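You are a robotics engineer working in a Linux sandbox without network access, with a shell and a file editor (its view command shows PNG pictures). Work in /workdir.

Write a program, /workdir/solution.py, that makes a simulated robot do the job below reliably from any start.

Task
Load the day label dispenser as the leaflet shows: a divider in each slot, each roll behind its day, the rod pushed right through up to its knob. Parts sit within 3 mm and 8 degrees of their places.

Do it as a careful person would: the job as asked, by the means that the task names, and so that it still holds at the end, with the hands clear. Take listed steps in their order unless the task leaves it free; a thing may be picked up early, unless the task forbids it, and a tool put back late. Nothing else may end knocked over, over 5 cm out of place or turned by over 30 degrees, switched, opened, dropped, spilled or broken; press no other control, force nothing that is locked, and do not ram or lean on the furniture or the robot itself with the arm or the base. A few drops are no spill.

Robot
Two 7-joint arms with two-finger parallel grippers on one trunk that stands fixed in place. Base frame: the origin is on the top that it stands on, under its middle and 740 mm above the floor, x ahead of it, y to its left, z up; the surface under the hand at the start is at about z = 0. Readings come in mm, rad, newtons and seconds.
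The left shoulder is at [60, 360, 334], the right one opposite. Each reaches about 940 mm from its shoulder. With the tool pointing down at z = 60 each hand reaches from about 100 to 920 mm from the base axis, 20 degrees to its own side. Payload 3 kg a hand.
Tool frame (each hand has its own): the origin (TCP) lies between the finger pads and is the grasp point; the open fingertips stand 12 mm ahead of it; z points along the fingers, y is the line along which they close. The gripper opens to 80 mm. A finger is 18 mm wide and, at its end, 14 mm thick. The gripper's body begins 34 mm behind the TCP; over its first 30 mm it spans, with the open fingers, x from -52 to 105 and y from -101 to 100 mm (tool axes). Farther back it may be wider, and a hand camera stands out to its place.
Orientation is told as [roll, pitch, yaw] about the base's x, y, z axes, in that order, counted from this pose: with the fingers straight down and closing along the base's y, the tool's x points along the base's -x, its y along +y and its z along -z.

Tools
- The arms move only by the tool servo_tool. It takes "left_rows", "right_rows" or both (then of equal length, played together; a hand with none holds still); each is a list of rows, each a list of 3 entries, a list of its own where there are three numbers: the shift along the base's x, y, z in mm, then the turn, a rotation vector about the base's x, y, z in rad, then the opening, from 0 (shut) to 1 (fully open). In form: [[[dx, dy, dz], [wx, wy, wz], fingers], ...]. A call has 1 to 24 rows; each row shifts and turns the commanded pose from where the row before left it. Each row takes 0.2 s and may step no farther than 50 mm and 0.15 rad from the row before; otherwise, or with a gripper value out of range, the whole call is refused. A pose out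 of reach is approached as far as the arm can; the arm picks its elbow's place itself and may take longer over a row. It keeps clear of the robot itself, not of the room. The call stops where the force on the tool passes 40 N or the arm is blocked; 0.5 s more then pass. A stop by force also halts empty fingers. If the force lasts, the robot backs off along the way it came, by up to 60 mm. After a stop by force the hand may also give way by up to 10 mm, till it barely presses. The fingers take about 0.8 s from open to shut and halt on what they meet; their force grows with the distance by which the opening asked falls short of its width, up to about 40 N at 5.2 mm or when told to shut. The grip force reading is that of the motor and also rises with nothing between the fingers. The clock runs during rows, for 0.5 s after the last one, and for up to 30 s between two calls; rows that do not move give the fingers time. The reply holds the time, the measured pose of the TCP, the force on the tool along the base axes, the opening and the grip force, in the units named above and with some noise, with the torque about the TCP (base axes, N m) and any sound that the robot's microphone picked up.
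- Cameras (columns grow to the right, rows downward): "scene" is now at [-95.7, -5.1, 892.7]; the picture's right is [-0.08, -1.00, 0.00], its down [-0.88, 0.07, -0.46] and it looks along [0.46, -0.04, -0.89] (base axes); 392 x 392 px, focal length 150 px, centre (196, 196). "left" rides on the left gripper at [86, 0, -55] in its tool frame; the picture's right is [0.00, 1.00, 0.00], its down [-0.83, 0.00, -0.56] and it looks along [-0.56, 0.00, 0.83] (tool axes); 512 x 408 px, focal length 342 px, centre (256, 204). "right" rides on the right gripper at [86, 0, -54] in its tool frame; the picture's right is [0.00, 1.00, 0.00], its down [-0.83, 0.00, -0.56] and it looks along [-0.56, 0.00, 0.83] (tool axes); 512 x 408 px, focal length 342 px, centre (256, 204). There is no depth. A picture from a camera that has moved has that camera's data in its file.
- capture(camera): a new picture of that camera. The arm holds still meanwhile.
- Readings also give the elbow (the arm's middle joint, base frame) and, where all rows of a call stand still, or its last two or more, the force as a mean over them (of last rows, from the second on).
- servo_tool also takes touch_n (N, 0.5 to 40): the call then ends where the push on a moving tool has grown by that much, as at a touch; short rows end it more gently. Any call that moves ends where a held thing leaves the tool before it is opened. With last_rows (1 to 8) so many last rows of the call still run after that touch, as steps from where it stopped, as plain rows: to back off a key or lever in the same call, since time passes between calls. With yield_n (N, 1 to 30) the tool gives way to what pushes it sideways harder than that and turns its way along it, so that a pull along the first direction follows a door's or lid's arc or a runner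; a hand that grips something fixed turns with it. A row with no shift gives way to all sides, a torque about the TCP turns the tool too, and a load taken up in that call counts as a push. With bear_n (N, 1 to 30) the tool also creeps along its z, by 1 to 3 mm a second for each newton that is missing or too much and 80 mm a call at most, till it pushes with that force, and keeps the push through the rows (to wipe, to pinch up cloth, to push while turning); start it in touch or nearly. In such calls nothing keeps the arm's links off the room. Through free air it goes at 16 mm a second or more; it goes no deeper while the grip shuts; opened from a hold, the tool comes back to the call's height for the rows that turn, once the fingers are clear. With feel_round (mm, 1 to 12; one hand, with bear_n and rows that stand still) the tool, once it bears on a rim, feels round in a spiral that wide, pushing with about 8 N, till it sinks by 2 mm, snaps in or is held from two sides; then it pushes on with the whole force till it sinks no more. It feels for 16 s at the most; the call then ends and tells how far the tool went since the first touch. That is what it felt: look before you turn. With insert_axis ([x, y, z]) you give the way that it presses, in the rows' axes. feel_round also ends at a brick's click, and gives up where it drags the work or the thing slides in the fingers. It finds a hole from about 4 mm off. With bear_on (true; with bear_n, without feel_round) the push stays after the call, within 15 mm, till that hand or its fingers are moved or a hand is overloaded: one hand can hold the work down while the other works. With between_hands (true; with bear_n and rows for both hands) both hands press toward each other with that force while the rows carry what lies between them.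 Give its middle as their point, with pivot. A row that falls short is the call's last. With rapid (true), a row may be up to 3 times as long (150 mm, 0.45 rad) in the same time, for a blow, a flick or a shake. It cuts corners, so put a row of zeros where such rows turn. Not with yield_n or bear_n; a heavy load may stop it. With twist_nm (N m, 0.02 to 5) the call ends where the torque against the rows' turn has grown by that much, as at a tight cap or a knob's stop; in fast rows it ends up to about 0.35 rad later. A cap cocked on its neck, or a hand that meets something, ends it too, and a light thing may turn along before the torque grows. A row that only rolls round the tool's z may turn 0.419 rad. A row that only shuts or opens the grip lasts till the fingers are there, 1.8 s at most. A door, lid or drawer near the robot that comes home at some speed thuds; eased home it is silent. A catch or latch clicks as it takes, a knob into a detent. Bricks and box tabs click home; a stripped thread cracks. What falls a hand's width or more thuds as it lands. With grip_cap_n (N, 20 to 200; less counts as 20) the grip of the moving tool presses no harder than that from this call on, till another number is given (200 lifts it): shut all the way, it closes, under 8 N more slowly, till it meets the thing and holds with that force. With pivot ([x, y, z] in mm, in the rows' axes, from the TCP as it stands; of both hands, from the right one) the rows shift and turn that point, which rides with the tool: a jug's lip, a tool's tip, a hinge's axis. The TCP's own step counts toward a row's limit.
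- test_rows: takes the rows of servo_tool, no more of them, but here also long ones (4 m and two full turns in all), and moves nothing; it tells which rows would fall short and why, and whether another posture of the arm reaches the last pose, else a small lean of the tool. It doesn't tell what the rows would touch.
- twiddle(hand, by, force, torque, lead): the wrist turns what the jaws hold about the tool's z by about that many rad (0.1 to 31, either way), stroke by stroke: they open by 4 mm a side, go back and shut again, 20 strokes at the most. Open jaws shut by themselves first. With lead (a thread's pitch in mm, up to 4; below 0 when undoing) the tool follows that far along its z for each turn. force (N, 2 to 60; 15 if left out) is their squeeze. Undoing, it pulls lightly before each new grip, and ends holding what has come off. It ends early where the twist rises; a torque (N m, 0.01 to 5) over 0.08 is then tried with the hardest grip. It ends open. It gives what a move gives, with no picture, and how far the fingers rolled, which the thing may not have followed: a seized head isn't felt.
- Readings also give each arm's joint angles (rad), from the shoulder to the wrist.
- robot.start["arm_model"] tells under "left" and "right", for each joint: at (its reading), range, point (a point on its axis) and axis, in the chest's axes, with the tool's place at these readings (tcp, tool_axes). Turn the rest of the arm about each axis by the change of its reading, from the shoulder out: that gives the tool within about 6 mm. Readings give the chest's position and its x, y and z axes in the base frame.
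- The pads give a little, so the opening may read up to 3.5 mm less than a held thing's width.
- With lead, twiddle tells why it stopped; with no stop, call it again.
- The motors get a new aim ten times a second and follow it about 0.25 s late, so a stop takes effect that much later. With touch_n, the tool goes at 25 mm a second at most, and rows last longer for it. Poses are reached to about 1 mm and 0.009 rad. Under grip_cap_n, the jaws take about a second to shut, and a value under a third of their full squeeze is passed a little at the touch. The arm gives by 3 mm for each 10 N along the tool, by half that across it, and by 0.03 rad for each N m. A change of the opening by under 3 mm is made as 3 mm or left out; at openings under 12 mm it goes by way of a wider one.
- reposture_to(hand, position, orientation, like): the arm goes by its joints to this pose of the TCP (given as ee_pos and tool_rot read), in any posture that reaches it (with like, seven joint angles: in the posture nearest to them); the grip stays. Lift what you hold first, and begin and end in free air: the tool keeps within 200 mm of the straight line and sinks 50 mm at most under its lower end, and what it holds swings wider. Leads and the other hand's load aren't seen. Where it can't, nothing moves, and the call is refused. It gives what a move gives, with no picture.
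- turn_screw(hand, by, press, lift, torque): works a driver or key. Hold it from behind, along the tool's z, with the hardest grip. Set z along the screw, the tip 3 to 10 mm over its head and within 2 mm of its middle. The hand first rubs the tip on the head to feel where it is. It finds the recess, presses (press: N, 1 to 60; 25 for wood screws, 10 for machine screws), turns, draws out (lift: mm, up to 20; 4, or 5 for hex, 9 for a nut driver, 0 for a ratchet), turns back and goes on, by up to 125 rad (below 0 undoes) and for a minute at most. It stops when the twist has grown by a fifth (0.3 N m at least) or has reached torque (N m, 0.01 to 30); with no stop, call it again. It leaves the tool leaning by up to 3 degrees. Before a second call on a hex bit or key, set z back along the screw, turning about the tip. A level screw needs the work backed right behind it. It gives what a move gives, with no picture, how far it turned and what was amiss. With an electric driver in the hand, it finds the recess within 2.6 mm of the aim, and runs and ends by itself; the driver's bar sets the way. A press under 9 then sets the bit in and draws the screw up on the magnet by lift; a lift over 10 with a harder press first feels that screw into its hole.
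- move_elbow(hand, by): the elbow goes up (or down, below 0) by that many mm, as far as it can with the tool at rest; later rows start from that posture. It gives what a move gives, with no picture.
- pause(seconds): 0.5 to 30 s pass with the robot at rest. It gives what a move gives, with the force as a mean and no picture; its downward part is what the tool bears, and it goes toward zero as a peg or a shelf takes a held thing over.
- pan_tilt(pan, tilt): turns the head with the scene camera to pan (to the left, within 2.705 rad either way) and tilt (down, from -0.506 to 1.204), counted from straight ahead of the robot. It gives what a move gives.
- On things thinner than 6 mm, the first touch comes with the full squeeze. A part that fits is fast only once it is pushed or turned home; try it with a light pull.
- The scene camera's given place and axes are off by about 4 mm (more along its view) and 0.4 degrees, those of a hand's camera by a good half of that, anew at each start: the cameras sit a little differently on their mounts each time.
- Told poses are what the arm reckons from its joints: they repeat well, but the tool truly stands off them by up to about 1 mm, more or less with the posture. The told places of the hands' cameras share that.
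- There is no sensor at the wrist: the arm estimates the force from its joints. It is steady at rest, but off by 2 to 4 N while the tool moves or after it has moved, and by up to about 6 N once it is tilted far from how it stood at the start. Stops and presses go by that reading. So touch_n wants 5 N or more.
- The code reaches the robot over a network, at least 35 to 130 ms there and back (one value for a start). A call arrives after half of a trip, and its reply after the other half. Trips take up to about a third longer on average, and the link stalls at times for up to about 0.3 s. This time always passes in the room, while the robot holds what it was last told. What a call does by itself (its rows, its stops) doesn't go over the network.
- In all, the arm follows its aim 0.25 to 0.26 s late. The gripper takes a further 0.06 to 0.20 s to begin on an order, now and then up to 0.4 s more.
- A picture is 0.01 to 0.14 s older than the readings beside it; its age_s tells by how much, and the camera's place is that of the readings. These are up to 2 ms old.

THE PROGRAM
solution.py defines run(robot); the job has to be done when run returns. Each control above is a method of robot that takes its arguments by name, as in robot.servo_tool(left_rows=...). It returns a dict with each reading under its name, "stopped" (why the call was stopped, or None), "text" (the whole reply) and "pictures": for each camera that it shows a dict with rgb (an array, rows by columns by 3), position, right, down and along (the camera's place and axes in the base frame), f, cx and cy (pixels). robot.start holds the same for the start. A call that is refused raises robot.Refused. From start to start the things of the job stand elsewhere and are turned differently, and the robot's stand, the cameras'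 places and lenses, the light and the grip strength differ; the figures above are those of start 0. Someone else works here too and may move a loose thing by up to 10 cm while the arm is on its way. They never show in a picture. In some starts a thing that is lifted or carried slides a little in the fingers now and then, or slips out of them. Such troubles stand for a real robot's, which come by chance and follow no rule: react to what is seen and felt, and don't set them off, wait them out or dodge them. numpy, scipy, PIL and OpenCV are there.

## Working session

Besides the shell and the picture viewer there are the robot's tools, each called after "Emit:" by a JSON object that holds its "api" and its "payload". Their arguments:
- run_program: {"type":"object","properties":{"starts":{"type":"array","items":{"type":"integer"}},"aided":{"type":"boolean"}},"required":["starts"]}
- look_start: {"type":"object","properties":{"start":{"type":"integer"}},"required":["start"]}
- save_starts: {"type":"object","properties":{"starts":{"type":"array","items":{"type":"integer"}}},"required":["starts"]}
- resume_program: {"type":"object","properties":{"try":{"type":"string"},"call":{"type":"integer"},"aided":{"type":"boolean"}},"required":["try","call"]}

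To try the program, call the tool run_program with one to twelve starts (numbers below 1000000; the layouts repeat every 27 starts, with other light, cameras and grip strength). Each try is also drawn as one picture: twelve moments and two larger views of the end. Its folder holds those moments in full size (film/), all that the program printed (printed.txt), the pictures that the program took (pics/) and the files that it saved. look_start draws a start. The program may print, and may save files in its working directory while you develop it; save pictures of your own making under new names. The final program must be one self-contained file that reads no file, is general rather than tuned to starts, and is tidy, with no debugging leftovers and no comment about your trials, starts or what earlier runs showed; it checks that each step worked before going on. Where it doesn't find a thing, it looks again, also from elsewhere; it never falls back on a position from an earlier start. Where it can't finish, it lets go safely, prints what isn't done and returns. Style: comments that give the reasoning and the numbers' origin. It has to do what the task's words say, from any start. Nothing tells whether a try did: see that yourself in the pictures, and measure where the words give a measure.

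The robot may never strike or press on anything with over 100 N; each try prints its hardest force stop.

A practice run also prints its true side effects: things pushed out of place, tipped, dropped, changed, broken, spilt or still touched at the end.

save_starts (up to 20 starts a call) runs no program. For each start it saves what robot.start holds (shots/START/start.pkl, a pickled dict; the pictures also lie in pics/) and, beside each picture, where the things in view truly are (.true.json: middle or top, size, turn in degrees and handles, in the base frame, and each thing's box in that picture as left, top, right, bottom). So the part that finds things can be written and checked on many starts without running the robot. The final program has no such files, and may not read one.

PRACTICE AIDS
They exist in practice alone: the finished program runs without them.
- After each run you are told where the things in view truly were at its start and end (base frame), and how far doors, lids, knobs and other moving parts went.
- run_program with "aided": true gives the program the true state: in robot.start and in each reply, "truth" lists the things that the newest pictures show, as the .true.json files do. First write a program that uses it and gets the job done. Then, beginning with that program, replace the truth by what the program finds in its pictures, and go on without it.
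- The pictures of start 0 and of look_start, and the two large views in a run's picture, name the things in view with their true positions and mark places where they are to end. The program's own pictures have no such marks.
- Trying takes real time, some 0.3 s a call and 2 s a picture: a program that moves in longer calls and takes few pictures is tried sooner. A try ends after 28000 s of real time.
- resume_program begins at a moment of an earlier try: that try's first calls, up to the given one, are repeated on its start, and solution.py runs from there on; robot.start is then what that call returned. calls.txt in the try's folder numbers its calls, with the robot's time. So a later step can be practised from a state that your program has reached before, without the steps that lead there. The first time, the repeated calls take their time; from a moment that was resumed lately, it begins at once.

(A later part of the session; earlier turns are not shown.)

```bash
cd /workdir; wc -l dev/p*.py; cat dev/p0_doc.py; cat dev/p1_vision.py
```

```text
    7 dev/p0_doc.py
  558 dev/p1_vision.py
  207 dev/p2_hand.py
  834 dev/p3_job.py
   90 dev/p9_debug.py
   13 dev/pk.py
 1709 total
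"""Loads the day label dispenser: six dividers, seven rolls, then the rod.

All is found and measured with the hand cameras, by fitting the parts' outlines to the pictures.
A held part and the dispenser are measured in the same picture, so the errors of arm and camera
cancel, and the last millimetres of every move go by feel. Each step ends with a look at what it
did. After any trouble it looks at how things stand and starts that step over.
"""
import contextlib
import itertools

import cv2
import numpy as np
from scipy.optimize import least_squares
from scipy.spatial import ConvexHull
from scipy.spatial.transform import Rotation

# ---------------------------------------------------------------- the parts
# Lengths are in mm and were measured in calibrated hand-camera pictures.
# Dispenser frame: origin on the counter under the middle of the rod's line,
# X to the back, Y toward Monday, Z up. Dividers and rolls have their origin in
# their hole and y along it; the rod has its origin at its tip, y toward it.
DAYS = ("Monday", "Tuesday", "Wednesday", "Thursday", "Friday", "Saturday", "Sunday")
COLOURS = np.array([(30, 70, 170), (215, 185, 25), (175, 35, 35), (100, 60, 40),
                    (35, 115, 50), (205, 100, 25)], float)  # Monday to Saturday; Sunday is black
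PITCH = 33.0                                      # from one day's bay to the next
LABEL_HALF = 15.1                                 # half the width of a day's patch on the front
LABEL_EDGES = ((-60.34, 12.76), (-41.79, 29.60))  # (X, Z) of its lower and upper edge
SLOT_RIM = 31.0                                   # height of the slots' mouths
DIVIDER_SEAT = 46.0                               # height of a seated divider's hole
DIVIDER_FOOT = 41.0                               # from its hole down to its lower edge
DIVIDER_HALF = 33.0                               # half its width; the slot is 1.3 longer than the divider
ROLL_SEAT = 45.0                                  # height of a seated roll's axis
ROLL_RADIUS, ROLL_HALF = 26.5, 13.0
ROLL_FLATS = 20                                   # its tread has flats, and it rolls on until it rests on one
WALL = 122.0                                      # |Y| of the end walls' outer faces
HOLE = 45.5                                       # height of the rod's holes in them
SHAFT, SHAFT_RADIUS = 256.0, 4.5                  # from the rod's tip to its knob
KNOB, KNOB_RADIUS = 26.0, 12.0
TRAY, TRAY_RIM = 4.0, 12.0                        # a tray's floor and rim over the counter

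X, Y, Z = np.eye(3)


def unit(v):
    return v / np.maximum(np.linalg.norm(v, axis=-1, keepdims=True), 1e-9)


def turn(vector):
    return Rotation.from_rotvec(vector).as_matrix()


class Pose:
    """A place and three axes (the columns of R)."""

    def __init__(self, p=(0, 0, 0), R=np.eye(3)):
        self.p, self.R = np.array(p, float), np.array(R, float)

    def __call__(self, points):
        return np.asarray(points, float) @ self.R.T + self.p

    def __matmul__(self, other):
        return Pose(self(other.p), self.R @ other.R)

    def inverse(self):
        return Pose(-self.p @ self.R, self.R.T)

    def shifted(self, by):
        return Pose(self.p + by, self.R)

    def nudged(self, six):
        """Shifted and turned in its own axes."""
        return self @ Pose(six[:3], turn(six[3:6]))

    @property
    def yaw(self):
        return np.arctan2(-self.R[0, 1], self.R[1, 1])


def upright(p, yaw):
    return Pose(p, turn(Z * yaw))


# A shape tells, for an eye at a given place in the part's frame, the convex
# pieces whose outlines show. Each comes with the way (in RGB) in which the
# picture changes from outside to inside, or with None where that isn't known.
LIGHTER = unit(np.ones(3))
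TINTS = unit(COLOURS - COLOURS.mean(1, keepdims=True))


def ring(radius, count=32):
    angles = np.arange(count) * 2 * np.pi / count
    return radius * np.c_[np.cos(angles), np.sin(angles)]


def prism(outline, y0, y1):
    return np.array([(x, y, z) for y in (y0, y1) for x, z in outline])


def label_shape(eye):
    return [(prism(LABEL_EDGES, (3 - k) * PITCH - LABEL_HALF, (3 - k) * PITCH + LABEL_HALF), TINTS[k])
            for k in range(6)]


# A 66 x 26 foot with square corners that tapers to an arc of radius 23 round the hole; 3 thick.
DIVIDER = prism(np.r_[ring(23.0)[:17], [(s * DIVIDER_HALF, z) for s in (-1, 1) for z in (-15, -DIVIDER_FOOT)]],
                -1.5, 1.5)


def divider_shape(eye):
    return [(DIVIDER, LIGHTER)]


def seated_divider_shape(eye):
    return [(DIVIDER[DIVIDER[:, 2] > -DIVIDER_FOOT], LIGHTER)]  # its foot is hidden in the slot


def roll_shape(day):
    def shape(eye):
        # The colour ends 1.5 short of a side, at a white margin, unless the coloured side itself shows.
        ends = [s * (ROLL_HALF if s * eye[1] > 2 * ROLL_HALF else ROLL_HALF - 1.5) for s in (-1, 1)]
        return [(prism(ring(ROLL_RADIUS), *ends), TINTS[day] if day < 6 else -LIGHTER)]
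    return shape


ROD_KNOB = prism(ring(KNOB_RADIUS, 16), -SHAFT - KNOB, -SHAFT)
ROD_SHAFT = np.r_[prism(ring(SHAFT_RADIUS, 16), -SHAFT, -5), prism(ring(1.5, 8), -5, 0)]


def rod_shape(eye):
    return [(ROD_KNOB, TINTS[2]), (ROD_SHAFT, None)]  # the steel mirrors whatever is around it


# The dispenser as an obstacle: the front, floor and back of its trough, and its two end walls.
DISPENSER = [prism(outline, -130, 130) for outline in (
    [(-62, 0), (-62, 12), (-41, SLOT_RIM), (-23, SLOT_RIM), (-10, 20), (-10, 0)],
    [(-10, 0), (-10, 20), (10, 20), (10, 0)], [(10, 0), (10, 20), (23, SLOT_RIM), (45, SLOT_RIM), (45, 0)])] + [
    prism([(s * x, z) for s in (-1, 1) for x, z in ((36, SLOT_RIM), (22, 56), (10, 66))], side * 114, side * WALL)
    for side in (-1, 1)]

# The holder that a divider stands in on its tray, in the divider's frame.
HOLDER = prism([(x, z) for x in (-25, 25) for z in (-42, -27)], -8, 8)

# The leaflet stands like a tent along the back of the work place, 265 high, and tips or slides at a touch.
LEAFLET = prism([(497, 0), (590, 270), (600, 270)], -330, 250)

# A finger's dark pad, with its rounded tip, in the tool's frame when the gripper is fully open.
PAD = [(-9.3, -5.2), (9.3, -5.2)] + [(x + 4.2 * np.sign(x + 1e-6), z + 7) for x, z in ring(5.0, 24)[:13]]
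PADS = [prism(PAD, s * 40.4, s * 49.1) for s in (-1, 1)]


# ---------------------------------------------------------------- seeing
FINGER_ROW = 280  # the fingers hide picture rows beyond this one


class View:
    """A hand camera's picture, with its colour cast and exposure taken out."""

    def __init__(self, picture, mount=Pose()):
        u, _, v = np.linalg.svd(np.array([picture[k] for k in ("right", "down", "along")]).T)
        self.told = Pose(picture["position"], u @ v)
        self.camera = self.told @ mount
        self.f, self.centre = picture["f"], np.array([picture["cx"], picture["cy"]]) - 0.5
        rgb = cv2.GaussianBlur(picture["rgb"].astype(np.float32), (0, 0), 0.7)
        self.size = np.array(rgb.shape[1::-1])
        pixels = rgb[::4, ::4].reshape(-1, 3) + 1
        grey = pixels.mean(1)
        # Counter and trays are grey and fill most of any picture.
        cast = np.median((pixels / grey[:, None])[(grey > np.percentile(grey, 30)) & (grey < 245)], axis=0)
        self.rgb = (rgb / cast * 200 / np.percentile(grey, 95)).astype(np.float32)
        self.grey = self.rgb.mean(2)
        self.tint = self.rgb - self.grey[:, :, None]
        self.strength = np.linalg.norm(self.tint, axis=2)

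    def project(self, points):
        q = self.camera.inverse()(points)
        return self.centre + self.f * q[..., :2] / np.maximum(q[..., 2:], 1.0)

    def at_height(self, pixels, z):
        """Where the sight lines through these pixels pass the height z."""
        camera, pixels = self.camera, np.asarray(pixels, float)
        rays = np.concatenate([(pixels - self.centre) / self.f, np.ones_like(pixels[..., :1])], -1) @ camera.R.T
        return camera.p + rays * (z - camera.p[2]) / np.minimum(rays[..., 2:], -0.05)

    def shows(self, pixels, margin=4, rows=FINGER_ROW):
        return ((pixels > margin) & (pixels < np.minimum(self.size - 1 - margin, (np.inf, rows)))).all(-1)

    def sample(self, pixels):
        pixels = np.asarray(pixels, np.float32)
        return cv2.remap(self.rgb, pixels[..., 0], pixels[..., 1], cv2.INTER_LINEAR, borderMode=cv2.BORDER_REPLICATE)

    def steps(self, pixels, inward, ways, reach):
        """Offset and height of the clearest colour step across each outline point."""
        s = np.arange(-reach - 1, reach + 1.01, 0.5)
        line = pixels[:, None] + s[:, None] * inward[:, None]
        along = inward[:, None, ::-1] * (1, -1)
        profile = sum(self.sample(line + side * along) for side in (-1, 0, 1)) / 3
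        change = profile[:, 2:] - profile[:, :-2]
        rise = np.where(ways.any(1)[:, None], (change * ways[:, None]).sum(2), np.linalg.norm(change, axis=2))
        peaks = rise[:, 1:-1] * ((rise[:, 1:-1] >= rise[:, :-2]) & (rise[:, 1:-1] >= rise[:, 2:]))
        k = np.argmax(peaks / (1 + (s[2:-2] / reach) ** 2), axis=1)  # of two like steps the nearer is meant
        a, b, c = (rise[np.arange(len(k)), k + d] for d in (0, 1, 2))
        offset = s[2:-2][k] + 0.5 * np.clip(0.5 * (a - c) / np.minimum(a - 2 * b + c, -1e-6), -1, 1)
        return offset, peaks[np.arange(len(k)), k]

    def outline(self, shape, pose, rows=FINGER_ROW):
        """Points every 3 pixels on the shape's outline: in the part, in the picture, inward, and their colour way."""
        found = []
        for corners, way in shape(pose.inverse()(self.camera.p)):
            depth = self.camera.inverse()(pose(corners))[:, 2]
            if depth.min() < 10:
                continue
            pixels = self.project(pose(corners))
            a = ConvexHull(pixels, qhull_options="QJ").vertices
            b = np.roll(a, -1)
            length = np.linalg.norm(pixels[b] - pixels[a], axis=1)
            ends = np.cumsum(length)
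            marks = np.arange(1.5, ends[-1], max(3.0, ends[-1] / 600))
            side = np.searchsorted(ends, marks)
            a, b, t = a[side], b[side], 1 - (ends[side] - marks) / length[side]
            t = t * depth[a] / (t * depth[a] + (1 - t) * depth[b])  # even steps in the picture, not in the part
            points = corners[a] + t[:, None] * (corners[b] - corners[a])
            inward = unit(pixels[b] - pixels[a])[:, ::-1] * (-1, 1)
            ways = np.tile(np.zeros(3) if way is None else way, (len(t), 1))
            found.append(np.c_[points, self.project(pose(points)), inward, ways])
        found = np.concatenate(found + [np.zeros((0, 10))])
        return np.split(found[self.shows(found[:, 3:5], rows=rows)], (3, 5, 7), axis=1)


def grid(*spans):
    """All combinations of values; each span is (largest value either way, step)."""
    axes = [np.arange(-reach, reach + 1e-9, step) for reach, step in spans]
    return np.stack(np.meshgrid(*axes), -1).reshape(-1, len(spans))


def search(view, shape, pose, shifts, rows=FINGER_ROW):
    """The pose, moved by that one of the shifts (in its own axes) at which the shape's outline shows best."""
    points, _, inward, ways = view.outline(shape, pose, rows)
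    if not len(points):
        return pose
    pixels = view.project(pose(points + shifts[:, None]))
    rise = ((view.sample(pixels + 2 * inward) - view.sample(pixels - 2 * inward)) * ways).sum(2)
    # The root keeps a short, bright stretch from outweighing a long, faint one.
    return pose @ Pose(shifts[np.sqrt(np.maximum(rise, 0)).mean(1).argmax()])


def fit(views, shape, pose, spread, reaches=(6, 4, 2, 2), rows=FINGER_ROW):
    """Moves a shape until its outline lies on the edges in the pictures.

    spread tells how far it may be off (mm and rad in its own axes; 0 holds it),
    reaches how many pixels away edges are sought in each round.
    Gives the pose and the share of the outline that lies on an edge.
    """
    spread = np.array(spread, float)
    free, x, share = spread > 0, np.zeros(6), 0.0

    def misses(values, seen):
        x[free] = values * spread[free]
        now = pose.nudged(x)
        return np.concatenate([((view.project(now(points)) - pixels) * inward).sum(1)
                               for view, points, pixels, inward in seen] + [0.5 * values])

    for reach in reaches:
        seen, total = [], 0
        for view in views:
            points, pixels, inward, ways = view.outline(shape, pose.nudged(x), rows)
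            total += len(points)
            if len(points):
                offset, height = view.steps(pixels, inward, ways, reach)
                clear = height > 4  # twice the grain of a noisy camera
                seen.append((view, points[clear], (pixels + offset[:, None] * inward)[clear], inward[clear]))
        if sum(len(points) for _, points, _, _ in seen) < 15:
            return pose, 0.0
        result = least_squares(misses, x[free] / spread[free], args=(seen,), loss="soft_l1", f_scale=0.5, max_nfev=12)
        share = np.sum(np.abs(misses(result.x, seen)[:-free.sum()]) < 1.0) / total
    return pose.nudged(x), share


def find_mount(view, lens):
    """How the camera sits against its told place, from where the open fingers show; None if they don't.

    lens is the told camera in the tool's frame. The camera's tilt can't be told from
    a shift here, but at 0.003 rad it is worth 0.3 mm at the distances that matter.
    """
    def shape(eye):
        return [(lens.inverse()(pad), -LIGHTER) for pad in PADS]

    pose = search(view, shape, view.told, grid((7.5, 0.75), (7.5, 0.75), (13.5, 1.5)), np.inf)
    pose, share = fit([view], shape, pose, (3, 3, 5, 0, 0, 0.005), (3, 2, 2), np.inf)
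    return pose.inverse() @ view.told if share > 0.6 else None


def disc(width):
    return cv2.getStructuringElement(cv2.MORPH_ELLIPSE, (width, width))


def filled(view, hull):
    return cv2.fillConvexPoly(np.zeros(view.grey.shape, np.uint8), hull.astype(np.int32), 1) > 0


def silhouette(view, corners):
    """The pixels that a convex body covers, and 3 more all round."""
    hull = cv2.convexHull(view.project(corners).astype(np.float32))
    return cv2.dilate(filled(view, hull).astype(np.uint8), disc(7)) > 0


def blobs(view, mask, z, areas, gap=0.0, solid=0.0):
    """Outlines (pixels) of the patches of a mask whose area, if they lie at height z, is within areas (mm^2).

    Gaps of up to gap mm within a patch are bridged.
    """
    mask = mask[:FINGER_ROW].astype(np.uint8)
    width = int(gap * view.f / (view.camera.p[2] - z)) | 1
    mask = cv2.morphologyEx(mask, cv2.MORPH_CLOSE, disc(width))
    found = []
    for contour in cv2.findContours(mask, cv2.RETR_LIST, cv2.CHAIN_APPROX_SIMPLE)[0]:
        if cv2.contourArea(contour, oriented=True) > 0:  # a hole's outline runs the other way round
            continue
        hull = cv2.convexHull(contour)[:, 0].astype(float)
        if cv2.contourArea(contour) < solid * cv2.contourArea(hull.astype(np.float32)):
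            continue
        if len(hull) > 2 and areas[0] < cv2.contourArea(view.at_height(hull, z)[:, :2].astype(np.float32)) < areas[1]:
            found.append(hull)
    return found


def day_of(view, hull):
    """The day whose colour a blob has. Hue decides, as it stays the same where a colour blurs into white or grey."""
    inside = filled(view, hull)
    strength = np.percentile(view.strength[inside], 70)  # the rest may be print, margins or core
    day = int(np.argmax(TINTS @ np.median(view.tint[inside & (view.strength >= strength)], axis=0)))
    if strength < 16:
        return 6
    return (5 if strength > 70 else 3) if day in (3, 5) else day  # brown is a weak orange: 40 against 120


def day_blobs(view, day, z, areas, gap):
    """The blobs of a day's colour. How far a colour bleeds hangs on the camera, so several cuts are tried."""
    if day == 6:
        masks = [(view.grey < level) & (view.strength < 20) for level in (50, 75, 110)]
    else:
        hue = np.isin((view.tint @ TINTS.T).argmax(2), (3, 5) if day in (3, 5) else day)
        masks = [hue & (view.strength > level) for level in (16, 32, 56)]
    return [hull for mask in masks for hull in blobs(view, mask, z, areas, gap) if day_of(view, hull) == day]


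def middle(hull):
    return np.array(cv2.minAreaRect(hull.astype(np.float32))[0])


def match_blobs(sightings, shape, pose, spread):
    """Moves a shape until it spans its blob in each (view, blob) in 24 directions. Gives the pose and the miss in mm."""
    directions, spread = ring(1.0, 24), np.array(spread, float)
    free, x = spread > 0, np.zeros(6)
    spans = [(view, shape(pose.inverse()(view.camera.p))[0][0], (hull @ directions.T).max(0) + 0.5)
             for view, hull in sightings]

    def misses(values):
        x[free] = values * spread[free]
        now = pose.nudged(x)
        return np.concatenate([(view.project(now(corners)) @ directions.T).max(0) - span
                               for view, corners, span in spans] + [0.3 * values])

    result = least_squares(misses, np.zeros(free.sum()), loss="soft_l1", max_nfev=25, ftol=1e-3)
    view = sightings[0][0]
    miss = np.abs(misses(result.x)[:-free.sum()]).mean() * np.linalg.norm(pose.p - view.camera.p) / view.f
    return pose.nudged(x), miss


def find_dispenser(view):
    """The dispenser's pose from the row of day patches on its front, or None."""
    x, z = np.mean(LABEL_EDGES, axis=0)
    patches = [(day, view.at_height(middle(hull), z)) for day in range(6)
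               for hull in day_blobs(view, day, z, (200, 1100), gap=0)]  # one is 30 x 25
    best, best_share = None, 0.5
    for day, a in patches:
        for other, b in patches:
            if 2 <= other - day <= 3 and abs(np.linalg.norm(a - b) - (other - day) * PITCH) < 6:
                R = turn(Z * np.arctan2(b[0] - a[0], a[1] - b[1]))
                guess = Pose(a - R @ (x, (3 - day) * PITCH, z), R)
                if best is None or np.linalg.norm(guess.p - best.p) > 8:
                    pose, share = fit([view], label_shape, guess, (5, 5, 5, 0, 0, 0.1))
                    if share > best_share and abs(pose.p[2]) < 15:
                        best, best_share = pose, share
    return best


FLAT = turn(X * np.pi / 2)      # lays a divider or roll on its side
FLIP = Pose(R=turn(Z * np.pi))  # swaps its two like faces


class Part:
    """How to find a divider or a roll, be it standing, lying or leaning."""

    def guesses(self, view, hull):
        """Standing and lying poses for a blob, each with the spread that keeps it so."""
        for yaw in np.arange(4) * np.pi / 4:
            yield upright(view.at_height(middle(hull), TRAY + self.foot), yaw), (30, 30, 0, 0, 0, 1)
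        for yaw in self.lying_yaws:
            lying = Pose(view.at_height(middle(hull), TRAY + self.thickness / 2), turn(Z * yaw) @ FLAT)
            yield lying, (30, 0, 30, 0, 1, 0)

    def find(self, view, hulls=None):
        """(miss in mm, pose, blob) for what may be such a part: the likeliest first, and one for each place."""
        found = []
        for hull in self.blobs(view) if hulls is None else hulls:
            pose, miss = min((match_blobs([(view, hull)], self.shape, *guess) for guess in self.guesses(view, hull)),
                             key=lambda match: match[1])
            found.append((miss, pose, hull))
        found.sort(key=lambda match: match[0])
        return [match for k, match in enumerate(found)
                if all(np.linalg.norm(middle(match[2]) - middle(better[2])) > 10 for better in found[:k])]

    def measure(self, views, near):
        """The pose of the part near a point, from two close pictures, and the share of its outline that shows."""
        sightings = []
        for view in views:
            hulls = [hull for hull in self.blobs(view)
                     if cv2.pointPolygonTest(hull.astype(np.float32), view.project(near), True) > -25]
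            sightings += [(view, hull) for _, _, hull in self.find(view, hulls)[:1]]
        if not sightings:
            return None, 0.0
        spread = np.array([1, 1, 1, 0.03, 0.03 * (self.spins == 1), 0.03])
        matches = [match_blobs(sightings, self.shape, guess, 20 * spread) for guess, _ in self.guesses(*sightings[0])]
        matches.sort(key=lambda match: match[1])
        pose, share = max((fit(views, self.shape, guess, 3 * spread, (4, 3, 2, 2)) for guess, _ in matches[:3]),
                          key=lambda result: result[1])
        # A part that leans somewhere gives poor blobs, so the fit is begun again from all round the best so far.
        for jolt in np.random.default_rng(0).normal(size=(60, 6)) * spread * (4, 4, 6, 6, 9, 4):
            if share > 0.66:
                break
            other, other_share = fit(views, self.shape, pose.nudged(jolt), 4 * spread, (10, 6, 4, 3, 2, 2))
            if other_share > share and np.linalg.norm((other.p - near)[:2]) < 25:
                pose, share = other, other_share
        # What stands or lies within a few degrees of square most likely does so exactly.
        axis = pose.R[:, 1]
        if abs(axis[2]) < 0.07 and (self.spins > 1 or pose.R[2, 2] > 0.997):
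            square = fit(views, self.shape, upright(pose.p, pose.yaw), (3, 3, 3, 0, 0, 0.1), (3, 2, 2))
        elif abs(axis[2]) > 0.97:
            level = Pose(pose.p, turn(np.cross(axis, Z * np.sign(axis[2]))) @ pose.R)
            square = fit(views, self.shape, level, spread * (3, 3, 3, 0, 3, 0), (3, 2, 2))
        else:
            return pose, share
        return square if square[1] > share - 0.08 else (pose, share)


class Divider(Part):
    name, thickness, foot = "divider", 3.0, DIVIDER_FOOT
    spins, lying_yaws = 1, np.arange(6) * np.pi / 3
    corners, shape = DIVIDER, staticmethod(divider_shape)

    def blobs(self, view):
        # Their tray shows at 40 to 75 and their shaded side at 100 or more. On the counter they are
        # only some 20 lighter, so there a divider is sought as a smooth patch with an edge all round.
        # In the dispenser that side may not show at all, and its lit rim is left as a crescent.
        crescents = blobs(view, (view.grey > 125) & (view.strength < 25), 25, (100, 4800))
        masks = [view.grey > level for level in (85, 110, 140, 185)]
        smooth = cv2.GaussianBlur(view.grey, (0, 0), 1.0)
        slope = np.hypot(*np.gradient(smooth))
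        for level in (1.0, 1.5, 2.5, 4.0):
            _, patches = cv2.connectedComponents(cv2.erode(((slope < level) & (smooth > 100)).astype(np.uint8), None))
            masks += [cv2.dilate((patches == k).astype(np.uint8), disc(7))  # the edge itself is given back
                      for k in 1 + np.flatnonzero(np.bincount(patches.ravel())[1:] > 400)]
        return crescents + [hull for mask in masks for hull in blobs(view, mask, 25, (100, 4800), solid=0.7)]


class Roll(Part):
    thickness, foot = 2 * ROLL_HALF, ROLL_RADIUS
    spins, lying_yaws = ROLL_FLATS, (0.0,)
    corners = prism(ring(ROLL_RADIUS), -ROLL_HALF, ROLL_HALF)

    def __init__(self, day):
        self.day, self.name, self.shape, self.times_turned = day, f"{DAYS[day]} roll", roll_shape(day), 0

    def fills(self, view, hull):
        """Whether a patch looks like this roll. An empty bay is as black as Sunday, but has no light print or core."""
        inner = filled(view, 0.65 * hull + 0.35 * middle(hull))
        return day_of(view, hull) == self.day and (self.day < 6 or np.mean(view.grey[inner] > 110) > 0.03)

    def blobs(self, view):
        return [hull for hull in day_blobs(view, self.day, 35, (600, 3800), gap=7) if self.fills(view, hull)]

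    def upside_down(self, view, pose):
        """Whether its print runs against that on the dispenser's front, from a close look at its tread."""
        # The tread is unrolled at 4 pixels a mm. The day's first three letters are 18 wide and 5.5 to 7.5 high.
        eye = pose.inverse()(view.camera.p)
        angles = np.arctan2(eye[0], eye[2]) - np.arange(-20, 20, 0.25) / ROLL_RADIUS
        points = ROLL_RADIUS * np.c_[np.sin(angles), 0 * angles, np.cos(angles)]
        tread = view.sample(view.project(pose(points[:, None] - np.arange(-12, 12, 0.25)[:, None] * Y))).mean(2)
        word = cv2.putText(np.zeros((80, 200), np.uint8), DAYS[self.day][:3].upper(), (10, 60), 0, 2, 255, 8)
        left, top, width, height = cv2.boundingRect(word)
        word = word[top:top + height, left:left + width] * np.float32(-1 if self.day == 1 else 1)  # black on yellow
        words = [np.pad(cv2.resize(word, (71, rows), interpolation=cv2.INTER_AREA), 4) for rows in (22, 26, 30)]
        upright_match, turned_match = (max(cv2.matchTemplate(each, word, cv2.TM_CCOEFF_NORMED).max() for word in words)
                                       for each in (tread, cv2.flip(tread, -1)))
        log("print", upright_match, turned_match)
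        return turned_match > max(upright_match + 0.1, 0.5)


def black_tray_rim(view, dispenser):
    """Points on the rim of the dividers' tray, as far as it is in the picture. The dispenser may look as dark."""
    apart = ~silhouette(view, dispenser(np.concatenate(DISPENSER)))
    hulls = [hull for level in (75, 95, 115)
             for hull in blobs(view, (view.grey < level) & apart, TRAY_RIM, (20000, 100000), solid=0.8)]
    if not hulls:
        return np.zeros((0, 3))
    corners = view.at_height(hulls[0], TRAY_RIM)
    rim = np.linspace(corners, np.roll(corners, 1, axis=0), 60).reshape(-1, 3)
    return np.r_[rim, rim - Z * (TRAY_RIM - TRAY)]


def tread_middle(view, bay):
    """How far back of its bay's middle a roll lies, seen from above; None if no roll shows.

    The white gaps between its labels can pass for its outline, so its ends are sought from outside:
    its colour, or Sunday's white margins, outshine the dark dispenser there.
    """
    steps = np.arange(-32, 32.1, 0.25)
    across = unit(np.cross(Y, bay.inverse()(view.camera.p)))
    points = steps[:, None, None] * across + np.arange(-12.5, 12.6, 0.5)[:, None] * Y
    shine = view.sample(view.project(bay(points))).max((1, 2))
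    tread = steps[shine > max(shine[0], shine[-1]) + 30]
    return (tread[0] + tread[-1]) / 2 if len(tread) and abs(np.ptp(tread) - 2 * ROLL_RADIUS - 2) < 2.5 else None


def best_shaft(views, starts, ends):
    """Of the lines from starts to ends, the index of the one that shows both edges of the shaft best, and how well."""
    starts, ends = np.broadcast_arrays(starts, ends)
    points = starts[:, None] + np.linspace(0.03, 0.95, 30)[:, None] * (ends - starts)[:, None]
    score = 0
    for view in views:
        side = unit(np.cross((ends - starts)[:, None], points - view.camera.p))
        steps = []
        for sign in (-1, 1):
            outer, inner = (view.project(points + sign * side * (SHAFT_RADIUS + d)) for d in (1.5, -1.5))
            steps.append(np.abs(view.sample(outer) - view.sample(inner)).mean(2) * view.shows(outer))
        # The root keeps a short, bright stretch from outweighing a long, faint one.
        score = score + np.sqrt(np.minimum(*steps)).mean(1) / len(views)
    return score.argmax(), score.max()


def rod_pose(knob_end, tip):
    along = unit(tip - knob_end)
    across = unit(np.cross(along, Z))
    return Pose(knob_end + SHAFT * along, np.c_[across, along, np.cross(across, along)])


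def rod_from_knob(views, knob, yaws, tilts):
    """The rod's pose among the given directions from the knob's middle, and how well its shaft shows."""
    yaw, tilt = (a.ravel() for a in np.meshgrid(yaws, tilts))
    along = np.c_[-np.sin(yaw) * np.cos(tilt), np.cos(yaw) * np.cos(tilt), np.sin(tilt)]
    starts, ends = knob + along * KNOB / 2, knob + along * (KNOB / 2 + SHAFT)
    best, score = best_shaft(views, starts, ends)
    return rod_pose(starts[best], ends[best]), score


def knob_blobs(view):
    return day_blobs(view, 2, 18, (300, 1300), gap=3)  # it is as red as Wednesday, and 24 x 26


def meeting_point(views, pixels):
    """The point nearest to the sight lines through one pixel of each view."""
    eyes = [view.camera.p for view in views]
    rays = [unit(view.at_height(pixel, 0) - eye) for view, pixel, eye in zip(views, pixels, eyes)]
    across = [np.eye(3) - np.outer(ray, ray) for ray in rays]
    return np.linalg.solve(sum(across), sum(a @ eye for a, eye in zip(across, eyes)))
```

```bash
cd /workdir; cat dev/p2_hand.py
```

```text
# ---------------------------------------------------------------- moving
DOWN = np.diag([-1.0, 1.0, -1.0])  # the tool's axes with the fingers straight down
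OPEN = 80.0
LEAN = 0.55  # leaning out this far, a hand reaches close to its shoulder and its camera looks straight down
TRAVEL = 145.0  # from this height a carried part passes 20 over a seated roll, the highest thing on the counter


class Trouble(Exception):
    """A step went wrong; it is worth looking again and starting the step over."""


class Bumped(Trouble):
    pass


class Stuck(Trouble):
    pass


def tool(p, pitch=0.0, yaw=0.0, roll=0.0):
    return Pose(p, turn(Z * yaw) @ turn(Y * pitch) @ turn(X * roll) @ DOWN)


def spin_between(a, b):
    return Rotation.from_matrix(b.R @ a.R.T).as_rotvec()


def skin(corners):
    """Points some 5 mm apart on the surface of a convex body."""
    spans = [np.linspace(low, high, int((high - low) / 5) + 2) for low, high in zip(corners.min(0), corners.max(0))]
    points = np.stack(np.meshgrid(*spans), -1).reshape(-1, 3)
    planes = ConvexHull(corners).equations
    outside = (points @ planes[:, :3].T + planes[:, 3]).max(1)
    return np.r_[corners, points[(outside < 0.1) & (outside > -4)]]


def clearance(pose, opening, points):
    """How many mm a hand at this pose stays clear of the points and of the counter with its trays."""
    # Boxes in the tool's frame, each from one corner to the other: palm, body, camera and wrist; then the fingers.
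    body = [((-20, -101, -50), (20, 101, -34)), ((-32, -101, -105), (32, 101, -50)),
            ((32, -22, -88), (110, 22, -45)), ((-52, -52, -200), (52, 52, -105))]
    fingers = [((-9, side * opening / 2, back), (9, side * (opening / 2 + thickness), front)) for side in (-1, 1)
               for thickness, back, front in ((14, -8, 12), (21, -20, -8), (27, -34, -20))]
    boxes = np.array(body + fingers)
    centres, halves = boxes.mean(1), np.abs(boxes[:, 1] - boxes[:, 0]) / 2
    gaps = (np.abs(pose.inverse()(points)[:, None] - centres) - halves).max(2)
    heights = pose(centres)[:, 2] - halves @ np.abs(pose.R[2])
    # The body has to stay over the trays' rims; the fingertips may come down on the counter, as they go by feel.
    return min(gaps.min(initial=np.inf), heights[:len(body)].min() - 20, heights[len(body):].min() + 8)


class Hand:
    def __init__(self, robot, name, readings):
        self.robot, self.name, self.readings = robot, name, readings
        self.side = 1 if name == "left" else -1
        self.shoulder = np.array([60.0, 360.0 * self.side, 334.0])
        self.aim, self.opening, self.first_joints = self.pose, OPEN, list(readings[name + "_joint angles"])
        view = View(robot.start["pictures"][name])
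        self.lens = self.pose.inverse() @ view.told
        self.mount = find_mount(view, self.lens)
        self.held = None  # the held part's pose in the tool's frame
        self.grip, self.held_width = None, 0.0

    @property
    def pose(self):
        rotation = Rotation.from_euler("xyz", self.readings[self.name + "_tool_rot"]).as_matrix()
        return Pose(self.readings[self.name + "_ee_pos"], rotation @ DOWN)

    @property
    def width(self):
        return self.readings[self.name + "_gripper_width"]

    def rows(self, poses):
        return {self.name + "_rows": [[(b.p - a.p).tolist(), spin_between(a, b).tolist(), self.opening / OPEN]
                                      for a, b in zip([self.aim] + list(poses), poses)]}

    def heading(self, pose):
        """The pose as place, lean (a rotation vector) and yaw. The yaw is counted within the wrist's range,
        whose middle lies 45 degrees inward of the direction in which the arm points."""
        axis = np.cross(-Z, pose.R[:, 2])
        lean = unit(axis) * np.arctan2(np.linalg.norm(axis), -pose.R[2, 2])
        centre = np.arctan2(*(pose.p - self.shoulder)[1::-1]) - self.side * np.pi / 4
        yaw = centre + (Pose(R=turn(-lean) @ pose.R).yaw - centre + np.pi) % (2 * np.pi) - np.pi
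        return np.r_[pose.p, lean, yaw]

    def path(self, poses, step, angle):
        """Steps of at most step mm and angle rad through the poses, turning the way round that the wrist can."""
        path, start = [], self.heading(self.aim)
        for pose in poses:
            change = self.heading(pose) - start
            if abs(change[6]) > 5.8:  # more than the wrist's whole range: a small turn across the count's seam
                change[6] -= np.sign(change[6]) * 2 * np.pi
            count = int(max(np.linalg.norm(change[:3]) / step, (np.linalg.norm(change[3:6]) + abs(change[6])) / angle)) + 1
            for mark in start + np.arange(1, count + 1)[:, None] / count * change:
                path.append(Pose(mark[:3], turn(mark[3:6]) @ turn(Z * mark[6]) @ DOWN))
            start = mark
        return path

    def reaches(self, *poses):
        """Only the ends of rows are tested, so the way is cut into as many as one call takes."""
        paths = (self.path(poses, step, step / 200) for step in (60, 90, 130, 200, 400, 4000))
        try:
            rows = self.rows(next(path for path in paths if len(path) <= 24))
            return "every row is in reach" in self.robot.test_rows(**rows)["text"]
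        except self.robot.Refused:
            return False

    def play(self, poses, step, **limits):
        """Moves through the poses in rows of at most step mm. Tells whether it got to the last."""
        path = self.path(poses, step, 0.14)
        for first in range(0, len(path), 24):
            part = path[first:first + 24]
            self.readings.update(self.robot.servo_tool(**self.rows(part), **limits))
            stopped = self.readings["stopped"] or ""
            # A row that is out of reach ends the call without a word, so the pose has to tell.
            arrived = (not stopped and np.linalg.norm(self.pose.p - part[-1].p) < 5
                       and np.linalg.norm(spin_between(self.pose, part[-1])) < 0.06)
            self.aim = part[-1] if arrived else self.pose
            if self.held is not None and ("left the tool" in stopped or self.width < self.held_width / 2):
                self.held = None
                raise Trouble("the part slipped out of the fingers")
            if not arrived:
                return False
        return True

    def go(self, *poses, step=45.0, rest=0):
        """A move through free air; rest adds rows that stand still, in which the arm settles."""
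        way = [self.aim] + self.path(poses, step, 0.14)
        if self.play(poses + poses[-1:] * rest, step):
            return
        if not self.readings["stopped"]:
            raise Stuck(f"the {self.name} hand didn't get where it was sent")
        # Only the way it came is known to be free.
        passed = np.argmin([np.linalg.norm(pose.p - self.aim.p) for pose in way])
        self.play(way[:passed][:-4:-1], step)
        raise Bumped(f"the {self.name} hand ran into something")

    def feel(self, pose, force=10.0, slack=2.0, tries=5, step=5.0):
        """Moves gently until it touches. Gives the distance that is left.

        The force reading jumps by some newtons as the arm starts and stops,
        so a touch counts only once a second try gets no farther.
        """
        left = np.inf
        for _ in range(tries):
            arrived = self.play((pose,), step, touch_n=force)
            before, left = left, np.linalg.norm(self.pose.p - pose.p)
            if arrived or left < slack or before - left < 1.0:
                break
        return left

    def open(self, opening):
        self.held, self.opening = None, opening
        self.play((self.aim,), 1.0)

    def grasp(self, part, thickness):
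        """Shuts the fingers on a part and checks by their opening that they have it."""
        self.open(0.0)
        if self.readings["stopped"]:  # a fingertip caught on the counter, and the stop halted the fingers too
            self.open(0.0)
        # The pads give by up to 3.5, and a part that is taken by its edges may turn to a narrower way.
        if not max(min(thickness - 3.5, 0.85 * thickness), 1.2) < self.width < thickness + 2:
            return False
        self.held, self.held_width = self.pose.inverse() @ part, self.width
        return True

    def holding_at(self, part):
        """The tool pose that puts the held part at this pose."""
        return part @ self.held.inverse()

    def above(self, pose, z=TRAVEL):
        """The pose raised to a height, and moved outward if the wrist would come within 295 of the shoulder's axis."""
        outward = (pose((0, 0, -210)) - self.shoulder) * (1, 1, 0)
        return pose.shifted(Z * max(z - pose.p[2], 0) + unit(outward) * np.clip(295 - np.linalg.norm(outward), 0, 50))

    def rise(self, z=TRAVEL):
        if self.aim.p[2] < z - 5:
            self.go(self.aim.shifted(Z * min(z - self.aim.p[2], 40)), self.above(self.aim, z), step=30)

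    def unwind(self):
        """Goes by its joints to a posture like its first. An arm that is wound to its ends follows no straight way."""
        self.readings.update(self.robot.reposture_to(hand=self.name, position=[350, 420 * self.side, 350],
                                                     orientation=[0, 0.45, 0], like=self.first_joints))
        self.aim = self.pose

    def eye_at(self, place, pitch=LEAN, yaw=0.0, roll=0.0):
        """The tool pose that puts the camera at this place."""
        return tool(place, pitch, yaw, roll) @ Pose(-self.lens.p)

    def eye_on(self, target, distance, pitch=LEAN, yaw=0.0, roll=0.0):
        """The tool pose from which the target shows in the middle of what the fingers leave free."""
        sight = tool(target, pitch, yaw, roll).R @ self.lens.R @ unit(np.array([0, -0.15, 1]))
        return self.eye_at(target - distance * sight, pitch, yaw, roll)

    def look(self):
        view = View(self.robot.capture(camera=self.name)["pictures"][self.name], self.mount or Pose())
        view.tool = view.told @ self.lens.inverse()
        return view

    def look_from(self, *poses):
        self.go(*poses, rest=1)
        view = self.look()
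        if np.linalg.norm(view.tool.p - self.aim.p) > 2:  # more than the arm's lag: the count of rows is off
            self.aim = view.tool
        return view
```

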